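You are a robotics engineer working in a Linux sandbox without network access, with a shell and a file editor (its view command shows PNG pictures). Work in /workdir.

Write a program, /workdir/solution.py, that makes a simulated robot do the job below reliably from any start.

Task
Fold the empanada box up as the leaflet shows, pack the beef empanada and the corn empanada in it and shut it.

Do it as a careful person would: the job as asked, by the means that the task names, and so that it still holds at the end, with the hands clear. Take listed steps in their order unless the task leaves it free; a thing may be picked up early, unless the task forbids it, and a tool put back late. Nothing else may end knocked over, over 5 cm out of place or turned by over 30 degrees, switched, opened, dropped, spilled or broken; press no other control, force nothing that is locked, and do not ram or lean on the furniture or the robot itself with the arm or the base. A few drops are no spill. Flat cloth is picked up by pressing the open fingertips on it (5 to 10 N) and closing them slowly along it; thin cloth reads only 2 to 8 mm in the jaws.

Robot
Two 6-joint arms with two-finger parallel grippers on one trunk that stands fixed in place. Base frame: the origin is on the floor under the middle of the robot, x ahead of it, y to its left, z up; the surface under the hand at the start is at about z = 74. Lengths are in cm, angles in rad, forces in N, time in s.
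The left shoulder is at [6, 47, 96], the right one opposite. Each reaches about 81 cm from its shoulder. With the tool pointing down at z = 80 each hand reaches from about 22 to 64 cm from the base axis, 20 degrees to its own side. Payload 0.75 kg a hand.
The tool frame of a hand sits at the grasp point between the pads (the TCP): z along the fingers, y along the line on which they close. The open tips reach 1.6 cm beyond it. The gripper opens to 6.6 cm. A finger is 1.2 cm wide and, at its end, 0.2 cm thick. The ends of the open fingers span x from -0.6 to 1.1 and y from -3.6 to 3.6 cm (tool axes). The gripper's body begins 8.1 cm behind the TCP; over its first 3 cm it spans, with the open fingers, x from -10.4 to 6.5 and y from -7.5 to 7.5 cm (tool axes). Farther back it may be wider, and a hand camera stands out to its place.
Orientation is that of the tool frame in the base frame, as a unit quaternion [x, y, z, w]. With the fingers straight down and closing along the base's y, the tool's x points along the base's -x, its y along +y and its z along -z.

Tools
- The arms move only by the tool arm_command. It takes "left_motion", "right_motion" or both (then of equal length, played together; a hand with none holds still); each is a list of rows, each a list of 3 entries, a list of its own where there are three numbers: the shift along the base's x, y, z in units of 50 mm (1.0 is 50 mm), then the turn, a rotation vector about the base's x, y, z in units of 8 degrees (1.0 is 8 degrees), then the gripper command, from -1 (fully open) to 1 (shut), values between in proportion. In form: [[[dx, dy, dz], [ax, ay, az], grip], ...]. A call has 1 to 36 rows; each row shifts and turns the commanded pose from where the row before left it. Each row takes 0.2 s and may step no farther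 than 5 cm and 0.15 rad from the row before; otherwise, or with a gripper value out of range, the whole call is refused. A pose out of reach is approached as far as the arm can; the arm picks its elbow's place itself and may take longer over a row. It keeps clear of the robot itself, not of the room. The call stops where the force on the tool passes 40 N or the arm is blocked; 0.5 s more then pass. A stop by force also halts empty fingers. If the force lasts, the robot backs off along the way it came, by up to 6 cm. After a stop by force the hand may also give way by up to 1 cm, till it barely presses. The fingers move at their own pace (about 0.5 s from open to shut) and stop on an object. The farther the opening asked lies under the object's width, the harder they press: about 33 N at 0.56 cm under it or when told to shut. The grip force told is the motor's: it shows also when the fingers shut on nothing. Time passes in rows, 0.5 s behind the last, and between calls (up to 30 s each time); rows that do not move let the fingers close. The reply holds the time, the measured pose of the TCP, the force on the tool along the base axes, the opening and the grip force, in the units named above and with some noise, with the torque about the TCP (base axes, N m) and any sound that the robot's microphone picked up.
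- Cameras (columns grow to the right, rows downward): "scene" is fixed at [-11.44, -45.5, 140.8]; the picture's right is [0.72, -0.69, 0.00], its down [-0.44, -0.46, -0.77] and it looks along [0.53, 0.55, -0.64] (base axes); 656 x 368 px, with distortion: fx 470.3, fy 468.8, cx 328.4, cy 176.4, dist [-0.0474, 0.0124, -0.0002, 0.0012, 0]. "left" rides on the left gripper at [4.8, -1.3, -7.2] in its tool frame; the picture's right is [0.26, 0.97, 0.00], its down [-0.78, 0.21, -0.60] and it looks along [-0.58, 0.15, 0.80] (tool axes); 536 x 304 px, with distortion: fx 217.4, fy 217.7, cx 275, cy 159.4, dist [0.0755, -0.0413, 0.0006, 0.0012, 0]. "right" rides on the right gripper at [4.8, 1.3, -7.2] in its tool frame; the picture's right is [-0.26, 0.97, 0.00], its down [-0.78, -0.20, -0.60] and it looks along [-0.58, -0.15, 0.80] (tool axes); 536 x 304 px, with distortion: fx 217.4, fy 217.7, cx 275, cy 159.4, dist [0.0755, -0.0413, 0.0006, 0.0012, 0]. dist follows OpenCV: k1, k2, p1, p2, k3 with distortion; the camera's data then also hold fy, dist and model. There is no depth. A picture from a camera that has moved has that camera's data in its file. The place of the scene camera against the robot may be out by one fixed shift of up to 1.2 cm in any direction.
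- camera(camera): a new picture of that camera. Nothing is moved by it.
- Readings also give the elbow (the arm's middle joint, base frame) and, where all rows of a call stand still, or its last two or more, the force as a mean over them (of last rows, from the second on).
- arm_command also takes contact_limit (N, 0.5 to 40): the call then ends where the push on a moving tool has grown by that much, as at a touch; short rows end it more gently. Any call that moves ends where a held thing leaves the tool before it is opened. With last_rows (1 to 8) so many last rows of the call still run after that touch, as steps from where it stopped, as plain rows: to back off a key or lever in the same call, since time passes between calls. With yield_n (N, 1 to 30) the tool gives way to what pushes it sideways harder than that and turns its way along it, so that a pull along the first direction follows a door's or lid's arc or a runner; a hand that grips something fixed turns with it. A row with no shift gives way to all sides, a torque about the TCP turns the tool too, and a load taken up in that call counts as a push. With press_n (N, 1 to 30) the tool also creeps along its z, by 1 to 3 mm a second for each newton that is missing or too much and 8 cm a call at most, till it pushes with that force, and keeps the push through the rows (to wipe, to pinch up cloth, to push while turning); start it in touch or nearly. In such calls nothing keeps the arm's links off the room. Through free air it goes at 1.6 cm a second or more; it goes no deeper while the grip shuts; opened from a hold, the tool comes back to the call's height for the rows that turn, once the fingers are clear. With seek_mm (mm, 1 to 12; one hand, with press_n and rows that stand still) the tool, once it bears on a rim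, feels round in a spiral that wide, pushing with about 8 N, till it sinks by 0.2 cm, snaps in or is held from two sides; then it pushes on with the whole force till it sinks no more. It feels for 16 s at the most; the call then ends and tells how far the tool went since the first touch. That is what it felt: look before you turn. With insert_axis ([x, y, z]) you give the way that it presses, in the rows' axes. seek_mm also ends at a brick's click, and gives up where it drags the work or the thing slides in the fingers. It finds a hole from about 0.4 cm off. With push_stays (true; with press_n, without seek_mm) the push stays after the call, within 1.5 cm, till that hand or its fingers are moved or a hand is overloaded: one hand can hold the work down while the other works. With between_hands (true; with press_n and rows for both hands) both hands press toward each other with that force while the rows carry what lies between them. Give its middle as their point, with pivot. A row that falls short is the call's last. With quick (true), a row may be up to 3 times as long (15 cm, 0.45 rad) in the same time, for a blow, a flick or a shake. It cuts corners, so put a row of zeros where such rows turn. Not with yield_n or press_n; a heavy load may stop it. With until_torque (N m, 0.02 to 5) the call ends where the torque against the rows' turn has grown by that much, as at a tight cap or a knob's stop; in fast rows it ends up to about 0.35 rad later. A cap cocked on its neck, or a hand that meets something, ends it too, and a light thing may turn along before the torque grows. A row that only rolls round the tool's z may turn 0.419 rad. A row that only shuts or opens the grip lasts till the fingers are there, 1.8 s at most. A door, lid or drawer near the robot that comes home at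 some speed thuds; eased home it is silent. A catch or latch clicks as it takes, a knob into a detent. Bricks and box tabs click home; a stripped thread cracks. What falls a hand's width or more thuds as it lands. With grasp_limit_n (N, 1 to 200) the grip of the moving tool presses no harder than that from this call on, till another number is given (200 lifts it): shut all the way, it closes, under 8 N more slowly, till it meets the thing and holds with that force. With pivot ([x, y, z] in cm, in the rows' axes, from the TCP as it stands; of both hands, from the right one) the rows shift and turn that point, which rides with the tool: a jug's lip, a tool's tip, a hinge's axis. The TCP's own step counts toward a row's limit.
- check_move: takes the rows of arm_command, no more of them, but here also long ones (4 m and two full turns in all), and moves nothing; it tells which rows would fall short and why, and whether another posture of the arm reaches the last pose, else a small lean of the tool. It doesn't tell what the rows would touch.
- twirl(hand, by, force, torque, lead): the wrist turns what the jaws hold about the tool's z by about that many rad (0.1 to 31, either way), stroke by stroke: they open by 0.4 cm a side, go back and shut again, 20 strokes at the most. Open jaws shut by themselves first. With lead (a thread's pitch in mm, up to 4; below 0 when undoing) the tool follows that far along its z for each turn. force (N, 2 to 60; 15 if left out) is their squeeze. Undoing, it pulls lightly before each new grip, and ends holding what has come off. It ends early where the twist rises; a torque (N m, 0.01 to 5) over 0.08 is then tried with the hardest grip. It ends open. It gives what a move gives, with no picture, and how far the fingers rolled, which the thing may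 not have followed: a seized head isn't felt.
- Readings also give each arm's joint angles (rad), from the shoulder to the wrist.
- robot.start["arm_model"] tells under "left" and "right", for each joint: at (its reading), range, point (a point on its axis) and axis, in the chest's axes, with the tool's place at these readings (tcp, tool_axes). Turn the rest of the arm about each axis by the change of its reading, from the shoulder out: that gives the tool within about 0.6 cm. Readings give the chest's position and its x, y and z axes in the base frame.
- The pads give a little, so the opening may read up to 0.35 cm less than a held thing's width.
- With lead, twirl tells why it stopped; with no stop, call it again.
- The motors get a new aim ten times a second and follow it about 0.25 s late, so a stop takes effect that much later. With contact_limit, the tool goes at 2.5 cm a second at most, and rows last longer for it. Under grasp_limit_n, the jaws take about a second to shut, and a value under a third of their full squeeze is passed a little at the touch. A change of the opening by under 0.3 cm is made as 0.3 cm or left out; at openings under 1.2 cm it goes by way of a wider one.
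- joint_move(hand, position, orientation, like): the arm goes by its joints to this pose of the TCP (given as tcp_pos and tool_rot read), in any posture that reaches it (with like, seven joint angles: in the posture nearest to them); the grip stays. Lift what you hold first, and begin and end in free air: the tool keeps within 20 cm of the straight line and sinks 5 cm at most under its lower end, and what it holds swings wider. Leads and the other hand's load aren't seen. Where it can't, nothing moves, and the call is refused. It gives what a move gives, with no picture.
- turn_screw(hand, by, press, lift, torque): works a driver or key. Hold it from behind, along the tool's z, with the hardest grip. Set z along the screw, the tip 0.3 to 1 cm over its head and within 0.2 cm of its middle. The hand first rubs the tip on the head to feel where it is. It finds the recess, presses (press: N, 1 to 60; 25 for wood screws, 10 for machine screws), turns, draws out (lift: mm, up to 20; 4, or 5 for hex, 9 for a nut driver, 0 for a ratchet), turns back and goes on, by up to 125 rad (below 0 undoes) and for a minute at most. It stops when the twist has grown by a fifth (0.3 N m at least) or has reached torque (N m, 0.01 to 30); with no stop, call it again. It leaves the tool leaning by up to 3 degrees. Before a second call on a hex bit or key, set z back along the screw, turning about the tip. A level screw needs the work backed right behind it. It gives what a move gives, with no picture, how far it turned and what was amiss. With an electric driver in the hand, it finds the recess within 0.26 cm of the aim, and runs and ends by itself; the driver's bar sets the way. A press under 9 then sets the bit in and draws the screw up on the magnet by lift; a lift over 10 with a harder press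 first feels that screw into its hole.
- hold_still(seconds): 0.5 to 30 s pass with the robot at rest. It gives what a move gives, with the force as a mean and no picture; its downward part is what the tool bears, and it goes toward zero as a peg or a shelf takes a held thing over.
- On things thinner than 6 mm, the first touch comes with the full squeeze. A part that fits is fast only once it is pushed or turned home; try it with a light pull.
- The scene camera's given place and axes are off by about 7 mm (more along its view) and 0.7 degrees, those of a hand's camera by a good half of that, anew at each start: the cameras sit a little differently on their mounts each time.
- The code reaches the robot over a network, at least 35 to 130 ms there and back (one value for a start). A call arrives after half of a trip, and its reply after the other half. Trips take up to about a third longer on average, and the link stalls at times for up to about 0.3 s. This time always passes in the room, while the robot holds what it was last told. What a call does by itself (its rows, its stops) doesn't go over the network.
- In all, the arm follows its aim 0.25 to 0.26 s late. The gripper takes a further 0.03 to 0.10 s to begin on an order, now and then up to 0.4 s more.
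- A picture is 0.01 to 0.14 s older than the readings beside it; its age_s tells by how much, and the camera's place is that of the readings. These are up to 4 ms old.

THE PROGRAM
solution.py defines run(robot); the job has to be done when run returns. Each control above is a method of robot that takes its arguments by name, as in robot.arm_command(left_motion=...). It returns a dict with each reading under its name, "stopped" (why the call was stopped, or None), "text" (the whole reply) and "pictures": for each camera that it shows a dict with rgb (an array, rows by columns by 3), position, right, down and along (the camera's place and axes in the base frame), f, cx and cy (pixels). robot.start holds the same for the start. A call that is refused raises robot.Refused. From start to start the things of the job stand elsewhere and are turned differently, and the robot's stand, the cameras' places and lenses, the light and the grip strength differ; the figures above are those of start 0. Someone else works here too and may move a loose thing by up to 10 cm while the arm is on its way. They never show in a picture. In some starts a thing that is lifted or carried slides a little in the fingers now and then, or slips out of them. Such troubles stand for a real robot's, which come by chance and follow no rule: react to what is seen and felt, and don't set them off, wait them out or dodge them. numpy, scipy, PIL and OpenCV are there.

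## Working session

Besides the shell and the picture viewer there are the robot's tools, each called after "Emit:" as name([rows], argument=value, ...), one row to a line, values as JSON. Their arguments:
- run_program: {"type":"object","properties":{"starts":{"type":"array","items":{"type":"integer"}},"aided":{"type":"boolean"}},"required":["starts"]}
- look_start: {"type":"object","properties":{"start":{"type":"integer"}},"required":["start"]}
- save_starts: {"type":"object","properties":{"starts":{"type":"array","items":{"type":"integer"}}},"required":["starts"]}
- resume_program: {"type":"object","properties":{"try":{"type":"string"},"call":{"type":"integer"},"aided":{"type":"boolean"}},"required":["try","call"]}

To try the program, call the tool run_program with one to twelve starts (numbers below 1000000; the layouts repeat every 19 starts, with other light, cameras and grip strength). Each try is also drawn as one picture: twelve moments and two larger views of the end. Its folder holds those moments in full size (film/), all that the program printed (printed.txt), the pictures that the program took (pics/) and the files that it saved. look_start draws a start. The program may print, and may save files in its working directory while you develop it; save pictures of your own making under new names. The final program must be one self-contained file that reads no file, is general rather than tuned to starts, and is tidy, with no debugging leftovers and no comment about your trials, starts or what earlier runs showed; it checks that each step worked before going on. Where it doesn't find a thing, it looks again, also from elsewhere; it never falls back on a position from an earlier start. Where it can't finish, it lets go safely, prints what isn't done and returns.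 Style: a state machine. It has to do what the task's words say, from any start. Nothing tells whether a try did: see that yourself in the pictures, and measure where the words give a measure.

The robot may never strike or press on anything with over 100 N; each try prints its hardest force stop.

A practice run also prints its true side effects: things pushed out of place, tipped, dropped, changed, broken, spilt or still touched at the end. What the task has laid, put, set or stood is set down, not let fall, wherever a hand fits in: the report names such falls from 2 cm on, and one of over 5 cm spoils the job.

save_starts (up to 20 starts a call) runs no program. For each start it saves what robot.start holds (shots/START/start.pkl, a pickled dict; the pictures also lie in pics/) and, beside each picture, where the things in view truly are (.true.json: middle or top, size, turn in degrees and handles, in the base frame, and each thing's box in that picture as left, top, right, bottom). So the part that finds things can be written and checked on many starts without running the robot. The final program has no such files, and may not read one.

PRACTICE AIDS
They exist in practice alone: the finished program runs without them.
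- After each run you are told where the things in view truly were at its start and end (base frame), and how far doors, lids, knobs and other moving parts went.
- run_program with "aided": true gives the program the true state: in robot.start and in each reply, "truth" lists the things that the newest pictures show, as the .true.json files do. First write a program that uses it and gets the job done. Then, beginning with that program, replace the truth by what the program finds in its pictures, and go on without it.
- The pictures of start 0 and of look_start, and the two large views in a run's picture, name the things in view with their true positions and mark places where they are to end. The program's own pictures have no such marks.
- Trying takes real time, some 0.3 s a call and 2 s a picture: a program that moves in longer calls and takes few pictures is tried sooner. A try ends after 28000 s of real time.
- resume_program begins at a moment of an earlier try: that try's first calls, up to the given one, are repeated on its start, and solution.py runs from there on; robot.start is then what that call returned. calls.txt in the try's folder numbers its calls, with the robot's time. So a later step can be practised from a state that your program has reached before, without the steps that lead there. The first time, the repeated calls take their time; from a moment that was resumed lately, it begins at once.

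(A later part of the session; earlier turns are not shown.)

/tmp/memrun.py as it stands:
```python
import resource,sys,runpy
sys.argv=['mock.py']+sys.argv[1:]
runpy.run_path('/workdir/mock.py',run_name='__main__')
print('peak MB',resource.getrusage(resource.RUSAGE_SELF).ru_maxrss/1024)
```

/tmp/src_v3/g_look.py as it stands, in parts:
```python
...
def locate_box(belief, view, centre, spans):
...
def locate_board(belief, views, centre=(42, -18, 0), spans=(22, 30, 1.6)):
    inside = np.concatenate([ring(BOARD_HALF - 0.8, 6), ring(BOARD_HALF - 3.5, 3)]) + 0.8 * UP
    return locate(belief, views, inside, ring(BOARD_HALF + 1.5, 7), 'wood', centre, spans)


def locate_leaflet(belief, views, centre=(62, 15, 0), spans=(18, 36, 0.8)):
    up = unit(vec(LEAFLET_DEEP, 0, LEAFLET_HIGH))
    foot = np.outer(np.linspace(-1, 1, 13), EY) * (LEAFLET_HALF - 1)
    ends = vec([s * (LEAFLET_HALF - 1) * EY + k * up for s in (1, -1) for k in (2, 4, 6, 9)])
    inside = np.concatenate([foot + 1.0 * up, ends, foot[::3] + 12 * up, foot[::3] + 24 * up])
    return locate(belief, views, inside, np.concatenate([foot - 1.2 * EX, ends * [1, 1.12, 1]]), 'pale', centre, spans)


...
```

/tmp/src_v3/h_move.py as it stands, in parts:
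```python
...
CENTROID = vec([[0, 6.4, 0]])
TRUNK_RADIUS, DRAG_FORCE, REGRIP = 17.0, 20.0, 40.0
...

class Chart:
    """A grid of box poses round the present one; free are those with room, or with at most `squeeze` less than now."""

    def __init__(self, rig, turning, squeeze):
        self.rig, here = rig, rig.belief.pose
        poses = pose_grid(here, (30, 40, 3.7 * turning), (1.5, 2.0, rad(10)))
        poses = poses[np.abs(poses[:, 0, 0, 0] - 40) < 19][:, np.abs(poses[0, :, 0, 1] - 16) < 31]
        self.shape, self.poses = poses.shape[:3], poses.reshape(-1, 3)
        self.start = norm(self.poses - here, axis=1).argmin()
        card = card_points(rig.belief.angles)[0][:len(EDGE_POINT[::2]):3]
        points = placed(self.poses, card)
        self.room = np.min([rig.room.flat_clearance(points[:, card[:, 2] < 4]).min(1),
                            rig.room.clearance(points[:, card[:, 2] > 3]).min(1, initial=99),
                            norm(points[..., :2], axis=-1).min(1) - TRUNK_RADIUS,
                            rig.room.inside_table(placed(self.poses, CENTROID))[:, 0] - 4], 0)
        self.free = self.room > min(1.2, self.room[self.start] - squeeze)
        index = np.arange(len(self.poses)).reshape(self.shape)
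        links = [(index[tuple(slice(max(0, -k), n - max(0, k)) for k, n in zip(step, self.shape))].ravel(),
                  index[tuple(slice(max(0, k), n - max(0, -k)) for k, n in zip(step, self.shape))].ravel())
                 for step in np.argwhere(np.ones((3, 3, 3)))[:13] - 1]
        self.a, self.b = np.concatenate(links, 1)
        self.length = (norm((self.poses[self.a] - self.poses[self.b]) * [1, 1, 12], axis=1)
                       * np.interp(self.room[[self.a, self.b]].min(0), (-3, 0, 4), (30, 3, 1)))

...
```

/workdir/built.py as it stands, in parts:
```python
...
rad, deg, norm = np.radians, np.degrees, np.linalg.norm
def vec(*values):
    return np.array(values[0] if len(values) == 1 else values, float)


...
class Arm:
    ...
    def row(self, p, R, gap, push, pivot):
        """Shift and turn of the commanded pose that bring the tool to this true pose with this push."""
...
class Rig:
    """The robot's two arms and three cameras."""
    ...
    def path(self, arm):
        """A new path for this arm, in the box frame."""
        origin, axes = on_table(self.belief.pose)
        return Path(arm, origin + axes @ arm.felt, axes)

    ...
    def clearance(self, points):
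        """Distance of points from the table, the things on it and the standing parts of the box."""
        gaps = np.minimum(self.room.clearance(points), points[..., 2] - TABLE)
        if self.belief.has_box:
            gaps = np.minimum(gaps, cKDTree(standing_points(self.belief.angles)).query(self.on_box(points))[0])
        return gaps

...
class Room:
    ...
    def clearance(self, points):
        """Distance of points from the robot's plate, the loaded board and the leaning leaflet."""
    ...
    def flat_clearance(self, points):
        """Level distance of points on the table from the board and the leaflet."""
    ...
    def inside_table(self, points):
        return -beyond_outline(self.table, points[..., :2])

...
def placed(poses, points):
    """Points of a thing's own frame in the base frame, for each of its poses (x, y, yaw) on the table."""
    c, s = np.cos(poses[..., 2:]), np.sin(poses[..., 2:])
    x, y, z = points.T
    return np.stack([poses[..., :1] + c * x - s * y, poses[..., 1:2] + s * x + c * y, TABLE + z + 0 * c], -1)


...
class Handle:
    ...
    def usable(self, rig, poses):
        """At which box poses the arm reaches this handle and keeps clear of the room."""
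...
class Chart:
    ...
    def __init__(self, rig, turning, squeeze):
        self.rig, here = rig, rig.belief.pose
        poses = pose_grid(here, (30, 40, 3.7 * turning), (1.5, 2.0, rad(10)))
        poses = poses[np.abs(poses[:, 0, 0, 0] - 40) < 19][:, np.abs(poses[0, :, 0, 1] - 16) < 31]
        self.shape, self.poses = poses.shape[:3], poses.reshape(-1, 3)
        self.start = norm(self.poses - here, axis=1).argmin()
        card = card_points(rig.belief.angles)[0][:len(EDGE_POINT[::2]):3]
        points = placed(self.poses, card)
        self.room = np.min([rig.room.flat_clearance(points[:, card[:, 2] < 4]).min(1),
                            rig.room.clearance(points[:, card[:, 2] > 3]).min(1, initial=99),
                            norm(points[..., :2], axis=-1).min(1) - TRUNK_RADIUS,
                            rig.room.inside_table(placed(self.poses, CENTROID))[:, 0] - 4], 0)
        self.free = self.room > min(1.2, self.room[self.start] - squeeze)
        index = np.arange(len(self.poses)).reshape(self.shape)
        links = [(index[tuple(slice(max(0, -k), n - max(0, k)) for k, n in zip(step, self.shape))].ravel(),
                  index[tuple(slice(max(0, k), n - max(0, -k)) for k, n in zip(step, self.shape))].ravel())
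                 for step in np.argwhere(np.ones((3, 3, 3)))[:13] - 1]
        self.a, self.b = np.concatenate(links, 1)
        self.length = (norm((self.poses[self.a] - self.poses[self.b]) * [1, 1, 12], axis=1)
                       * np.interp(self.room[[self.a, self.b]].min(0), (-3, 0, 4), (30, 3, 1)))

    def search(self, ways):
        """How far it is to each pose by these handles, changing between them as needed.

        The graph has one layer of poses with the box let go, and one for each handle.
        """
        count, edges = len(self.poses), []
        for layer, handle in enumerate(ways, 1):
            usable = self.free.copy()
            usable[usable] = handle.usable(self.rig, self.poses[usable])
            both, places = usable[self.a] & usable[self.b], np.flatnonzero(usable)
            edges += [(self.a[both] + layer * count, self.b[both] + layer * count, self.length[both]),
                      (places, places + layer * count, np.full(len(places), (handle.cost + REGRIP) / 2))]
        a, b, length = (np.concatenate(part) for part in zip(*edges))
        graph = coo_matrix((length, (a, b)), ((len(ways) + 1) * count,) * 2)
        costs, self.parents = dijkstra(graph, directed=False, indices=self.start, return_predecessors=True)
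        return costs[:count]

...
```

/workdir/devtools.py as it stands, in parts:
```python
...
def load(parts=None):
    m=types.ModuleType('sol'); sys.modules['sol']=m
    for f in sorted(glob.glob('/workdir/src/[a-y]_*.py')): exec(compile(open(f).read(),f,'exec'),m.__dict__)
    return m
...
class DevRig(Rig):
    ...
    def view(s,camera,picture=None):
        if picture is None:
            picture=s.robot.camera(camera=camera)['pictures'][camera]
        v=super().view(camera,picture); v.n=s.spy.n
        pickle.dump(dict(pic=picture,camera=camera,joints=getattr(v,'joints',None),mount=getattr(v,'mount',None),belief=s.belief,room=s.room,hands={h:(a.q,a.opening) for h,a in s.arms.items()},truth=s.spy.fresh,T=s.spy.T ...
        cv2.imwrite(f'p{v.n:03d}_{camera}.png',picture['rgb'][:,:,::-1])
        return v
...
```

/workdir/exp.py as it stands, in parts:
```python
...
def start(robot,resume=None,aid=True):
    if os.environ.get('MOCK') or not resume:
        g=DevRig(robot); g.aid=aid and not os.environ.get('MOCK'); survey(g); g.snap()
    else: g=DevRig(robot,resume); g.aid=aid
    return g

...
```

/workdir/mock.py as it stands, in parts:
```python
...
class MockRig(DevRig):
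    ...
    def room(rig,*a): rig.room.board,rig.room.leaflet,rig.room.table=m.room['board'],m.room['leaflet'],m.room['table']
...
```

```bash
cd /workdir; cp /tmp/mock/9/log.txt /tmp/mock9_before.txt; python3 - <<'E'
import sys; sys.path.insert(0,'/tmp'); from ed import sub
sub('h_move.py','''        points = placed(self.poses, card)
        self.room = np.min([rig.room.flat_clearance(points[:, card[:, 2] < 4]).min(1),
                            rig.room.clearance(points[:, card[:, 2] > 3]).min(1, initial=99),
                            norm(points[..., :2], axis=-1).min(1) - TRUNK_RADIUS,
                            rig.room.inside_table(placed(self.poses, CENTROID))[:, 0] - 4], 0)
''','''        self.room = np.concatenate([room_round(rig.room, card, row.reshape(-1, 3)) for row in poses])
''')
sub('h_move.py','''class Chart:
''','''def room_round(room, card, poses):
    """How much room the box, given by points on its card, has at each of these poses."""
    points = placed(poses, card)
    return np.min([room.flat_clearance(points[:, card[:, 2] < 4]).min(1),
                   room.clearance(points[:, card[:, 2] > 3]).min(1, initial=99),
                   norm(points[..., :2], axis=-1).min(1) - TRUNK_RADIUS,
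                   room.inside_table(placed(poses, CENTROID))[:, 0] - 4], 0)


class Chart:
''')
E
python3 /tmp/memprof.py 9 2>&1 | tail -16 | cut -c1-200; diff <(cut -c1-200 /tmp/mock9_before.txt) <(cut -c1-200 /tmp/mock/9/log.txt) | head -10
```

```text
9 done 1197s 548c 116p cpu41 M Sir1.0 M Fol0.8 M Sir1.0 Fol0.8 Eal1.0 Eal1.0 Eal1.0 M Eal1.0 M Tol0.6 Frl0.6 Lir1.0 Wir0.8 Wir1.0 M Wir1.0 Wir1.0 M Flr1.0 Bar0.6 M Par1.0 Par0.9 Shl0.9
361 comfort:31 < stance:116 < best:90 < suits:95
361 comfort:35 < stance:116 < best:90 < suits:95
361 beyond_rectangle:41 < clearance:77 < comfort:35 < stance:116
361 beyond_rectangle:40 < clearance:77 < comfort:35 < stance:116
361 clearance:80 < comfort:35 < stance:116 < best:90
361 joints:281 < comfort:31 < stance:116 < best:90
361 clearance:82 < comfort:35 < stance:116 < best:90
361 search:93 < plan_move:113 < choose:100 < choose:114
361 stance:127 < best:90 < suits:95 < plan_move:120
358 joint_margin:122 < comfort:32 < stance:116 < best:90
358 shoulder:84 < inverse:105 < joints:281 < comfort:31
358 inverse:116 < joints:281 < comfort:31 < stance:116
358 inverse:117 < joints:281 < comfort:31 < stance:116
358 inverse:108 < joints:281 < comfort:31 < stance:116
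now 189.8046875 peak MB 360.4765625
54c54
< == 71 sides t=124 wall=5 cpu=5
---
> == 71 sides t=124 wall=5 cpu=6
77c77
< == 99 sides t=196 wall=7 cpu=8
---
> == 99 sides t=196 wall=8 cpu=9
180c180
< JOB Ear back ear- 1.00 left (0, 1) hold ([3.3, 22.4], -18) at [40.0, 25.3],-176 cpu3
```

```bash
cd /workdir; f(){ sed -E 's/wall=[0-9]+//; s/cpu=?[0-9]+//' "$1"; }; diff <(f /tmp/mock9_before.txt) <(f /tmp/mock/9/log.txt) | wc -l; cat t12.py | head -30; sed -n 1,400p src/g_look.py
```

```text
0
from devtools import *
import vis0,time
ims=[]
for i in range(19):
    st=pickle.load(open(f'shots/{i}/start.pkl','rb')); T={t['name']:t for t in vis0.startthings(i)}
    class Rb: start=st
    g=Rig(Rb); b=g.belief; V={c:g.view(c,st['pictures'][c]) for c in('scene','left','right')}; t=time.time()
    tp=vis0.truepose(list(T.values())); o=f'{i}'
    best=None
    for c,v in V.items():
        p,s=locate_box(b,v,vec(40,20,0),(18,26,np.pi)); o+=f' {c[0]} {norm(p[:2]-tp[0][:2]):.1f} {deg(wrap(p[2]-tp[1])):.0f} s{s:.2f}|'; v.found=p,s
    p=max((v.found for v in V.values()),key=lambda f:f[1])[0]; b.expect_box(*p,4,0.15)
    o+=str([int(match_box(b,v,v.found[0] if norm(v.found[0][:2]-p[:2])<7 and abs(wrap(v.found[0][2]-p[2]))<0.3 else None)) for v in V.values()])
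    bp,bs=locate_board(b,V.values()); lp,ls=locate_leaflet(b,V.values()); tb=locate_table(b,V.values())
    if 'serving board' in T: o+=f" board {norm(bp[:2]-T['serving board']['centre'][:2]):.1f} {deg(wrap(2*(bp[2]-rad(T['serving board']['yaw']))))/2:.0f}"
    print(o,f's{bs:.2f} leaf {r1(lp[:2])} {deg(lp[2]):.0f} s{ls:.2f} t{time.time()-t:.0f}')
    v=V['scene']; im=v.rgb[...,::-1].astype(np.uint8).copy(); R,t=b.camera(v)
    def poly(P,c): cv2.polylines(im,[v.project(P,R,t)[0].astype(np.int32)],True,c,2)
    poly(placed(bp,vec([[7.5,10.5,0.8],[7.5,-10.5,0.8],[-7.5,-10.5,0.8],[-7.5,10.5,0.8]])),(0,0,255))
    poly(placed(lp,vec([[0,21,0],[0,-21,0],[19.3,-21,26.5],[19.3,21,26.5]])),(255,0,0)); poly(np.c_[tb,np.full(len(tb),74)],(0,255,255)); ims.append(cv2.resize(im,(380,213)))
    pickle.dump(dict(box=np.r_[tp[0][:2],tp[1]],board=bp,leaflet=lp,table=tb),open(f'v/room{i}.pkl','wb'))
sheet(ims,4)


# ---------------------------------------------------------------- finding things

def pose_grid(centre, spans, steps):
    axes = [c + step * np.arange(-int(span / step), int(span / step) + 1)
            for c, span, step in zip(centre, spans, steps)]
    return np.stack(np.meshgrid(*axes, indexing='ij'), -1)


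def placed(poses, points):
    """Points of a thing's own frame in the base frame, for each of its poses (x, y, yaw) on the table."""
    c, s = np.cos(poses[..., 2:]), np.sin(poses[..., 2:])
    x, y, z = points.T
    return np.stack([poses[..., :1] + c * x - s * y, poses[..., 1:2] + s * x + c * y, TABLE + z + 0 * c], -1)


def ring(half, count=9):
    """Points along the four sides of a rectangle."""
    shares = np.linspace(-1, 1, count)
    return vec([[x * half[0], y * half[1], 0] for s in (1, -1) for k in shares for x, y in ((s, k), (k, s))])


def locate(belief, views, inside, outside, material, centre, spans):
    """The pose at which the points `inside` show a thing's material and those `outside` the table, and a score."""
    def scores(poses, blur):
        total = 0
        for view in views:
            own = getattr(view, material)
            for points, image in ((inside, own - view.table), (outside, view.table - own)):
                pixels, depth = view.project(placed(poses, points), *belief.camera(view))
                values = view.sample(cv2.GaussianBlur(image, (0, 0), blur), pixels)
                total = total + (np.nan_to_num(values) * (depth > 3)).mean(1) / 2
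        return total

    steps = vec(2, 2, 0.1)
    for blur in (4, 2, 1):
        poses = pose_grid(centre, spans, steps).reshape(-1, 3)
        found = np.concatenate([scores(part, blur) for part in np.array_split(poses, 1 + len(poses) // 8000)])
        centre, spans, steps = poses[found.argmax()], 1.4 * steps, steps / 3
    return centre, found.max()


def locate_box(belief, view, centre, spans):
    frames, eye = panel_frames(belief.angles), belief.camera(view)[1]
    inside = card_points(belief.angles)[0][len(EDGE_POINT[::2]):][::3]
    rim = (apply(frames[0][EDGE_PANEL], EDGE_POINT) + frames[1][EDGE_PANEL])[::3] * [1, 1, 0]
    outside = np.concatenate([rim + 1.6 * way for way in (EX, -EX, EY, -EY)])
    origin, axes = on_table(centre)
    for above in (outside + 40 * UP, np.tile((eye - origin) @ axes, (len(outside), 1))):
        covered = [first_panel(frames, a, (p - a)[None])[0][0] >= 0 for a, p in zip(above, outside)]
        outside = outside[~np.array(covered)]
    return locate(belief, [view], inside, outside[::len(outside) // 70 + 1], 'pale', centre, spans)


def locate_board(belief, views, centre=(42, -18, 0), spans=(22, 30, 1.6)):
    inside = np.concatenate([ring(BOARD_HALF - 0.8, 6), ring(BOARD_HALF - 3.5, 3)]) + 0.8 * UP
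    return locate(belief, views, inside, ring(BOARD_HALF + 1.5, 7), 'wood', centre, spans)


def locate_leaflet(belief, views, centre=(62, 15, 0), spans=(18, 36, 0.8)):
    up = unit(vec(LEAFLET_DEEP, 0, LEAFLET_HIGH))
    foot = np.outer(np.linspace(-1, 1, 13), EY) * (LEAFLET_HALF - 1)
    ends = vec([s * (LEAFLET_HALF - 1) * EY + k * up for s in (1, -1) for k in (2, 4, 6, 9)])
    inside = np.concatenate([foot + 1.0 * up, ends, foot[::3] + 12 * up, foot[::3] + 24 * up])
    return locate(belief, views, inside, np.concatenate([foot - 1.2 * EX, ends * [1, 1.12, 1]]), 'pale', centre, spans)


def locate_table(belief, views):
    """The convex outline of the table top, as far as it shows."""
    cells = pose_grid((45, 15), (35, 75), (1, 1))
    points = np.concatenate([cells, np.full(cells.shape[:2] + (1,), TABLE)], -1)
    green = np.zeros(cells.shape[:2], np.uint8)
    for view in views:
        pixels, depth = view.project(points, *belief.camera(view))
        shown = (np.nan_to_num(view.sample(view.table, pixels)) > 0.7) & (depth > 3)
        green |= cv2.morphologyEx(shown.astype(np.uint8), cv2.MORPH_OPEN, np.ones((3, 3)))
    _, labels, stats, _ = cv2.connectedComponentsWithStats(green)
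    large = np.flatnonzero(stats[1:, cv2.CC_STAT_AREA] > 0.2 * stats[1:, cv2.CC_STAT_AREA].max(initial=0)) + 1
    if len(large) == 0:
        return None
    return cv2.convexHull(cells[np.isin(labels, large)].astype(np.float32))[:, 0].astype(float)


def match_box(belief, view, guess=None):
    """Fit the box model to a view, from the believed pose or from a guess; absorbs a good fit and tells so."""
    R, t, jacobian, before = belief.prediction(view)
    start = None
    if guess is not None:
        (axes, eye), (origin, turned) = belief.camera(view), on_table(guess)
        start = np.concatenate([(eye - origin) @ turned - t, rotvec(turned.T @ axes @ R.T), np.zeros(COUNT)])
    fit = fit_box(view, R, t, belief.angles, before, start)
    if fit is None:
        return False
    change, after, view.marks = fit
    good = (view.marks.matched.sum() >= max(20, 0.6 * view.marks.shown.sum())
            and change @ np.linalg.solve(before, change) < 60)
    if good:
        belief.absorb(jacobian, before, change, after)
    return good


def find_box(belief, views, centre, spans):
    """Search the views for the box round a pose; the belief with the box there, or None if the model fits nowhere."""
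    halves = [vec(0, 0, 0), vec(0, 0, np.pi)] if spans[2] > 1.5 else [ZERO]
    guesses = [(*locate_box(belief, view, centre + half, spans), view) for view in views for half in halves]
    for pose, _, view in sorted(guesses, key=lambda guess: -guess[1]):
        trial = copy.deepcopy(belief)
        trial.expect_box(*pose, 3, 0.12)
        if match_box(trial, view) and view.marks.matched.sum() > 45:
            return trial
    return None


def resemblance(view, R, t, angles):
    """How well the box with these hinge angles explains a view from R, t (box frame), by its area and its edges."""
    covered = np.zeros(view.pale.shape, np.uint8)
    for outline, axes, shift in zip(OUTLINE, *panel_frames(angles)):
        pixels = view.project(np.insert(outline, 2, HALF, 1) @ axes.T + shift, R, t)[0]
        cv2.fillConvexPoly(covered, (8 * pixels).round().astype(np.int32), 1, shift=3)
    area = (view.pale * view.backdrop - view.table)[covered > 0].sum() * (norm(t) / view.focal[0])**2
    marks = Marks(view, R, t, angles)
    if len(marks.kind) == 0:
        return 0.6 * area
    marks.search(4)
    edges = marks.weight * np.exp(-(marks.offset / 3)**2) - 0.25 * ~marks.hidden
    return 0.6 * area + edges[marks.kind != CREASE].sum() * min(1, 40 / norm(t))


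def scan_hinges(belief, views, names):
    """Try these hinges at all angles; they stay as expected unless the views clearly speak for others."""
    cameras = []
    for view in views:
        R, t, _, covariance = belief.prediction(view)
        fit = fit_box(view, R, t, belief.angles, covariance)
        if fit is not None:
            cameras.append((view, turn(fit[0][3:6]) @ R, t + fit[0][:3], fit[0][6:]))
    expected = angles = belief.angles

    def score(option):
        return (sum(resemblance(view, R, t, option + change) for view, R, t, change in cameras)
                - np.interp(deg(np.abs(option - expected)), (0, 8, 25, 125), (0, 0.6, 4, 6)).sum())

    for name in names * min(len(names), 2):
        options = [with_angle(angles, name, a) for a in range(0, 126, 3 if name in ('back', 'lid') else 6)]
        if name == 'back':
            slope = deg(angles[INDEX['back']] + angles[INDEX['lid']])
            options += [with_stand(angles, a, slope) for a in range(0, 93, 4)]
        angles = max([angles] + options, key=score)
    belief.expect_angles({name: deg(angles[INDEX[name]]) for name in names})


def explain(belief, views, names):
    """The belief after scanning these hinges and fitting the box to the views; None if it fits none."""
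    best, most = None, -np.inf
    for guess in [{'flap': angle} for angle in LIFTED_FLAP] if 'flap' in names else [{}]:
        trial = copy.deepcopy(belief)
        trial.expect_angles(guess)
        scan_hinges(trial, views, names)
        if sum(view.marks.matched.sum() for view in views if match_box(trial, view)) > 40:
            score = sum(resemblance(view, *trial.camera_on_box(view), trial.angles) for view in views)
            best, most = (trial, score) if score > most else (best, most)
    return best


# ---------------------------------------------------------------- looking

CAMERA_PLACE = vec(4.8, 0, -7.2)
PARKED = {'left': vec(27, 42, 100), 'right': vec(27, -38, 100)}
LOOKOUTS = {'left': ((38, 22), (46, 36), (36, 6)), 'right': ((42, -20), (48, -8), (34, -30))}
ANYWHERE = vec(40, 20, 0), (20, 28, np.pi / 2)


class Moved(Trouble):
    """A thing is not where it was."""


class Lost(Trouble):
    """No view shows the box in the shape that it is thought to have."""


def parked(hand):
    return PARKED[hand], tool_axes(-UP, turn_z(SIGN[hand] * 0.4) @ EY)


def park(rig, *arms):
    for arm in arms:
        if norm(arm.aim()[0] - PARKED[arm.hand]) > 3:
            rig.travel(arm, *parked(arm.hand))


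def viewpoints(rig, arm, target, distances, aims=(43,)):
    """Reachable tool poses, with their joint angles, from which a hand's camera sees a point so far off the fingers."""
    eyes = vec([CAMERA_PLACE + distance * turn_y(-rad(aim)) @ UP for distance in distances for aim in aims])
    R = vec([tool_axes(leaning(toward, lean), np.cross(UP, toward))
             for toward in turn_z(rad(np.arange(0, 360, 20))) @ EX for lean in (-30, -15, 0, 15, 30)])
    p, R = np.concatenate([target - R @ eye for eye in eyes]), np.concatenate([R] * len(eyes))
    q = rig.belief.joints(arm.hand, p, R, sag=False)
    clear = (rig.clearance(hand_balls(p, R, OPEN)) - RADII).min(1)
    good = (joint_margin(q) > 0.1) & (clear > 4) & (np.abs(q[:, 3]) < 1.3) & (q[:, 4] > 0.5) & (p[:, 2] > TABLE + 11)
    return p[good], R[good], q[good]


def look_with(rig, arm, picture=None):
    view = rig.view(arm.hand, picture)
    if arm.opening > OPEN - 0.1:
        arm.view = view
    return view


def look_from_best(rig, arm, p, R, costs):
    """A view from the cheapest of these tool poses that the hand can get to."""
    park(rig, rig.arms[OTHER[arm.hand]])
    for k in np.argsort(costs)[:5]:
        try:
            rig.travel(arm, p[k], R[k])
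            return look_with(rig, arm)
        except NoWay:
            continue
    raise NoWay(f'the {arm.hand} hand has no place to look from')


def look_down(rig, arm, spot):
    """A view of a spot of the table by a hand's camera, as steeply from above as the arm can."""
    p, R, q = viewpoints(rig, arm, vec(*spot[:2], TABLE + 2), (30,), (24,))
    return look_from_best(rig, arm, p, R, norm(q - arm.q, axis=1) / 8 + R[:, 2] @ turn_y(-rad(24)) @ UP)


def doubt(rig, arm, p, R, names):
    """How uncertain the box's place and these hinges would be after a look from this tool pose."""
    view, (origin, axes) = arm.view, on_table(rig.belief.pose)
    eye, aim = p + R @ view.mount[1], R @ view.mount[0]
    marks = Marks(view, axes.T @ aim, (eye - origin) @ axes, rig.belief.angles)
    if len(marks.kind) == 0:
        return np.inf
    covered = view.sample(cv2.dilate(view.hands.astype(np.float32), np.ones((25, 25))), marks.pixels)
    rays = view.rays(marks.pixels, aim)
    backed = (marks.kind != OUTLINE_EDGE) | rig.room.bare_table(eye, rays)
    jacobian = marks.jacobian[backed & (covered == 0) & ~behind_plate(eye, rays)] / 4
    watched = np.isin(NAMES, names)
    prior = np.concatenate([[0.8] * 3, [0.02] * 3, np.where(watched, 0.4, 0.04)])
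    spread = np.sqrt(np.diag(np.linalg.inv(jacobian.T @ jacobian + np.diag(prior**-2))))
    return 3 * spread[:3].sum() + deg(spread[6:][watched]).sum() + 100 / (10 + len(jacobian))


def look_at_hinges(rig, names, earlier):
    """A view that shows the box and these hinges well, from another side than the earlier views."""
    origin, axes = on_table(rig.belief.pose)
    points, panels = card_points(rig.belief.angles)
    shown = np.isin(panels, [INDEX[name] for name in names or ['floor']])
    target, choices = origin + axes @ (0.7 * points[shown].mean(0) + 0.3 * points.mean(0)), []
    for arm in rig.arms.values():
        p, R, q = viewpoints(rig, arm, target, (30,), (22, 43))
        costs = vec([doubt(rig, arm, *pose, names) for pose in zip(p, R)]) + norm(q - arm.q, axis=1) / 2
        for view in earlier:
            costs += np.maximum(20 - norm(p + R @ CAMERA_PLACE - view.t, axis=1), 0)
        choices.append((costs.min(initial=np.inf) + (arm is rig.right), arm, p, R, costs))
    return look_from_best(rig, *min(choices, key=lambda choice: choice[0])[1:])


def inspect(rig, names=()):
    """Bring the box's pose and these hinges up to date; what is not as expected is looked at again."""
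    belief, names, views = rig.belief, list(names), []
    belief.loosen_box(0.8, 0.04)
    for look in range(4):
        views.append(look_at_hinges(rig, names, views))
        if look % 2 == 0:
            views.append(rig.view('scene'))
        found = explain(belief, views, names)
        if found is None:
            moved = find_box(belief, views[-2:], *((belief.pose, (14, 14, 0.7)) if look < 2 else ANYWHERE))
            if moved is not None:
                belief.expect_box(*moved.pose, 0.8, 0.04)
                found = explain(belief, views, names)
        if found is not None and (look > 0 or np.abs(found.angles - belief.angles).max() < rad(9)):
            belief.take_over(found)
            return
    raise Lost('the box was not found')


def check_box(rig, arm, close_look=True):
    """See that the box is still there just before a hand touches it, and refine its pose by that hand's camera.

    From close by one edge may be taken for another, and from afar a fit shows only a part of a shift, so anything
    but a small shift calls for a proper look.
    """
    belief, before, amiss = rig.belief, rig.belief.pose, False
    belief.loosen_box(0.4, 0.02)
    for camera in (arm.hand, 'scene') if close_look else ['scene']:
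        view, trial = rig.view(camera), copy.deepcopy(belief)
        if not match_box(trial, view):
            amiss |= view.marks is not None and view.marks.shown.sum() > 35
            continue
        shift = norm((trial.pose - before) * [1, 1, 15])
        if shift > 2.0:
            belief.expect_box(*trial.pose, 0.8, 0.04)
            raise Moved('the box has shifted')
        if shift > (0.55 if camera == 'scene' else 1.0):
            amiss = True
            continue
        belief.take_over(trial)
        if view.marks.matched.sum() > 27:
            return
    if amiss and rig.wary:
        raise Moved('the box is not where it was')


def calibrate(rig, arm, count=4):
    """Look at the box in several different postures, which tells the arm's errors; returns the views."""
    origin, axes = on_table(rig.belief.pose)
    middle = origin + 6 * axes[:, 1]
    nearer = middle + 9 * axes[:, 1] * np.sign((shoulder(arm.hand) - middle) @ axes[:, 1])
    p, R, q = map(np.concatenate, zip(*(viewpoints(rig, arm, spot, (27, 34)) for spot in (middle, nearer))))
    views, tried, weights = [], [arm.q], vec(1, 1, 1, 1.5, 1.5, 0.6)
    while len(views) < count and len(tried) <= count + 3 and len(q):
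        view = look_from_best(rig, arm, p, R, -cdist(q * weights, vec(tried) * weights).min(1))
        tried.append(arm.q)
        if match_box(rig.belief, view) or match_box(
                rig.belief, view, locate_box(rig.belief, view, rig.belief.pose, (7, 7, 0.25))[0]):
            views.append(view)
    arm.calibrated = len(tried) > 2
    return views


def map_room(rig, views):
    board, board_score = locate_board(rig.belief, views)
    leaflet, leaflet_score = locate_leaflet(rig.belief, views)
    rig.room.board = board if board_score > 0.5 else None
    rig.room.leaflet = leaflet if leaflet_score > 0.5 else None
    rig.room.table = locate_table(rig.belief, views)


def survey(rig):
    """Find the table, the box, the board and the leaflet, and learn the arms' and cameras' errors."""
    pictures = rig.robot.start['pictures']
    views = [rig.view('scene', pictures['scene'])]
    views += [look_with(rig, arm, pictures[arm.hand]) for arm in rig.arms.values()]
    for arm in rig.arms.values():
        rig.jump(arm, inverse(arm.hand, *parked(arm.hand)))
    views.append(rig.view('scene'))
    map_room(rig, views)
    found = find_box(rig.belief, [view for view in views if view.camera != 'right'], *ANYWHERE)
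    for spot in LOOKOUTS['left']:
        if found is None:
            views.append(look_down(rig, rig.left, spot))
            found = find_box(rig.belief, views[-1:], *ANYWHERE)
    if found is None:
        raise Trouble('the box was not found')
    rig.belief.take_over(found)
    for view in views:
        match_box(rig.belief, view)
    map_room(rig, views)
    views += calibrate(rig, rig.left) + calibrate(rig, rig.right)
    for spot in LOOKOUTS['right']:
        views.append(look_down(rig, rig.right, spot))
        map_room(rig, views)
        if rig.room.board is not None:
            break
```

```bash
cd /workdir; cat > /tmp/memvis.py <<'E'
import sys; sys.path.insert(0,'/workdir')
from devtools import *
import resource
pk=lambda: round(resource.getrusage(resource.RUSAGE_SELF).ru_maxrss/1024)
st=pickle.load(open('/workdir/shots/9/start.pkl','rb'))
class Rb: start=st
g=Rig(Rb); b=g.belief; V=[g.view(c,st['pictures'][c]) for c in('scene','left','right')]; print('base',pk()); t=time.time()
print([locate_box(b,v,vec(40,20,0),(20,28,np.pi/2)) for v in V],pk(),round(time.time()-t,1))
print(locate_board(b,V),locate_leaflet(b,V),pk(),round(time.time()-t,1))
E
python3 /tmp/memvis.py; python3 - <<'E'
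import sys; sys.path.insert(0,'/tmp'); from ed import sub
sub('g_look.py','1 + len(poses) // 8000','1 + len(poses) // 2000')
E
python3 /tmp/memvis.py
```

```text
base 142
[(array([33.55555556,  7.33333333, -0.35555556]), np.float32(0.5761677)), (array([ 3.80000000e+01,  1.11111111e+01, -2.22222222e-02]), np.float32(0.418709)), (array([37.77777778,  6.        , -0.31111111]), np.float32(0.30698466))] 192 2.6
(array([ 4.82222222e+01, -2.55555556e+01, -1.11111111e-02]), np.float32(1.6526647)) (array([64.66666667, 21.88888889,  0.33333333]), np.float32(1.2801676)) 192 3.0
base 140
[(array([33.55555556,  7.33333333, -0.35555556]), np.float32(0.5761677)), (array([ 3.80000000e+01,  1.11111111e+01, -2.22222222e-02]), np.float32(0.418709)), (array([37.77777778,  6.        , -0.31111111]), np.float32(0.30698466))] 148 2.8
(array([ 4.82222222e+01, -2.55555556e+01, -1.11111111e-02]), np.float32(1.6526647)) (array([64.66666667, 21.88888889,  0.33333333]), np.float32(1.2801676)) 148 3.2
```

```bash
cd /workdir; python3 - <<'E'
import sys; sys.path.insert(0,'/tmp'); from ed import sub
sub('h_move.py','index = np.arange(len(self.poses)).reshape(self.shape)','index = np.arange(len(self.poses), dtype=np.int32).reshape(self.shape)')
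sub('h_move.py','both, places = usable[self.a] & usable[self.b], np.flatnonzero(usable)','both, places = usable[self.a] & usable[self.b], np.flatnonzero(usable).astype(np.int32)')
E
python3 /tmp/memprof.py 9 2>&1 | tail -16 | cut -c1-200 | sed -n '1,4p;$p'; f(){ sed -E 's/wall=[0-9]+//; s/cpu=?[0-9]+//' "$1"; }; diff <(f /tmp/mock9_before.txt) <(f /tmp/mock/9/log.txt) | wc -l; python3 /tmp/unused.py; python3 build.py; diff built.py solution_v3.py; (python3 /tmp/memrun.py 13 | cut -c1-220) & (python3 /tmp/memrun.py 15 | cut -c1-220); wait
```

```text
9 done 1197s 548c 116p cpu39 M Sir1.0 M Fol0.8 M Sir1.0 Fol0.8 Eal1.0 Eal1.0 Eal1.0 M Eal1.0 M Tol0.6 Frl0.6 Lir1.0 Wir0.8 Wir1.0 M Wir1.0 Wir1.0 M Flr1.0 Bar0.6 M Par1.0 Par0.9 Shl0.9
306 beyond_rectangle:41 < clearance:77 < comfort:35 < stance:116
306 clearance:83 < comfort:35 < stance:116 < best:90
306 comfort:36 < stance:116 < best:90 < suits:95
now 161.0078125 peak MB 305.953125
0
once: []
attr never read: set()
undefined: set()
2760 lines; long: []
1865c1865
<         found = np.concatenate([scores(part, blur) for part in np.array_split(poses, 1 + len(poses) // 2000)])
---
>         found = np.concatenate([scores(part, blur) for part in np.array_split(poses, 1 + len(poses) // 8000)])
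2234,2242d2233
< def room_round(room, card, poses):
<     """How much room the box, given by points on its card, has at each of these poses."""
<     points = placed(poses, card)
<     return np.min([room.flat_clearance(points[:, card[:, 2] < 4]).min(1),
<                    room.clearance(points[:, card[:, 2] > 3]).min(1, initial=99),
<                    norm(points[..., :2], axis=-1).min(1) - TRUNK_RADIUS,
<                    room.inside_table(placed(poses, CENTROID))[:, 0] - 4], 0)
< 
< 
2253c2244,2248
<         self.room = np.concatenate([room_round(rig.room, card, row.reshape(-1, 3)) for row in poses])
---
>         points = placed(self.poses, card)
>         self.room = np.min([rig.room.flat_clearance(points[:, card[:, 2] < 4]).min(1),
>                             rig.room.clearance(points[:, card[:, 2] > 3]).min(1, initial=99),
>                             norm(points[..., :2], axis=-1).min(1) - TRUNK_RADIUS,
>                             rig.room.inside_table(placed(self.poses, CENTROID))[:, 0] - 4], 0)
2255c2250
<         index = np.arange(len(self.poses), dtype=np.int32).reshape(self.shape)
---
>         index = np.arange(len(self.poses)).reshape(self.shape)
2272c2267
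<             both, places = usable[self.a] & usable[self.b], np.flatnonzero(usable).astype(np.int32)
---
>             both, places = usable[self.a] & usable[self.b], np.flatnonzero(usable)
15 done 1215s 529c 113p cpu39 Sil0.7 Sil0.7 M Fol0.9 M Fol0.8 Eal1.0 Eal1.0 Eal1.0 Eal1.0 M Tol0.6 Frl0.6 Lir1.0 M Wir1.0 Wir1.0 M Wir1.0 Wir1.0 M Flr1.0 M Bal1.0 Par1.0 Par1.0 Shl0.5
peak MB 352.296875
13 done 1265s 572c 122p cpu40 M Sir0.7 M Sil0.7 M Fol0.6 M Fol0.8 Eal1.0 Eal1.0 Eal0.8 M Eal1.0 M Tol0.6 Frl0.6 M Lir0.9 Wir1.0 Wir1.0 M Wir1.0 Wir1.0 M Flr1.0 M Bal1.0 Par1.0 Par1.0 Shl0.8
peak MB 284.6015625
```

```bash
cd /workdir; cp built.py solution.py; cp built.py solution_v4.py; rm -rf /tmp/src_v4; cp -r src /tmp/src_v4
(nohup sh -c 'for i in $(seq 1 1500); do echo "$(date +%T) $(free -m | awk "/Mem/{print \$3}")"; sleep 2; done' > /tmp/memlog.txt 2>&1 &) ; echo ok
```

```text
ok
```

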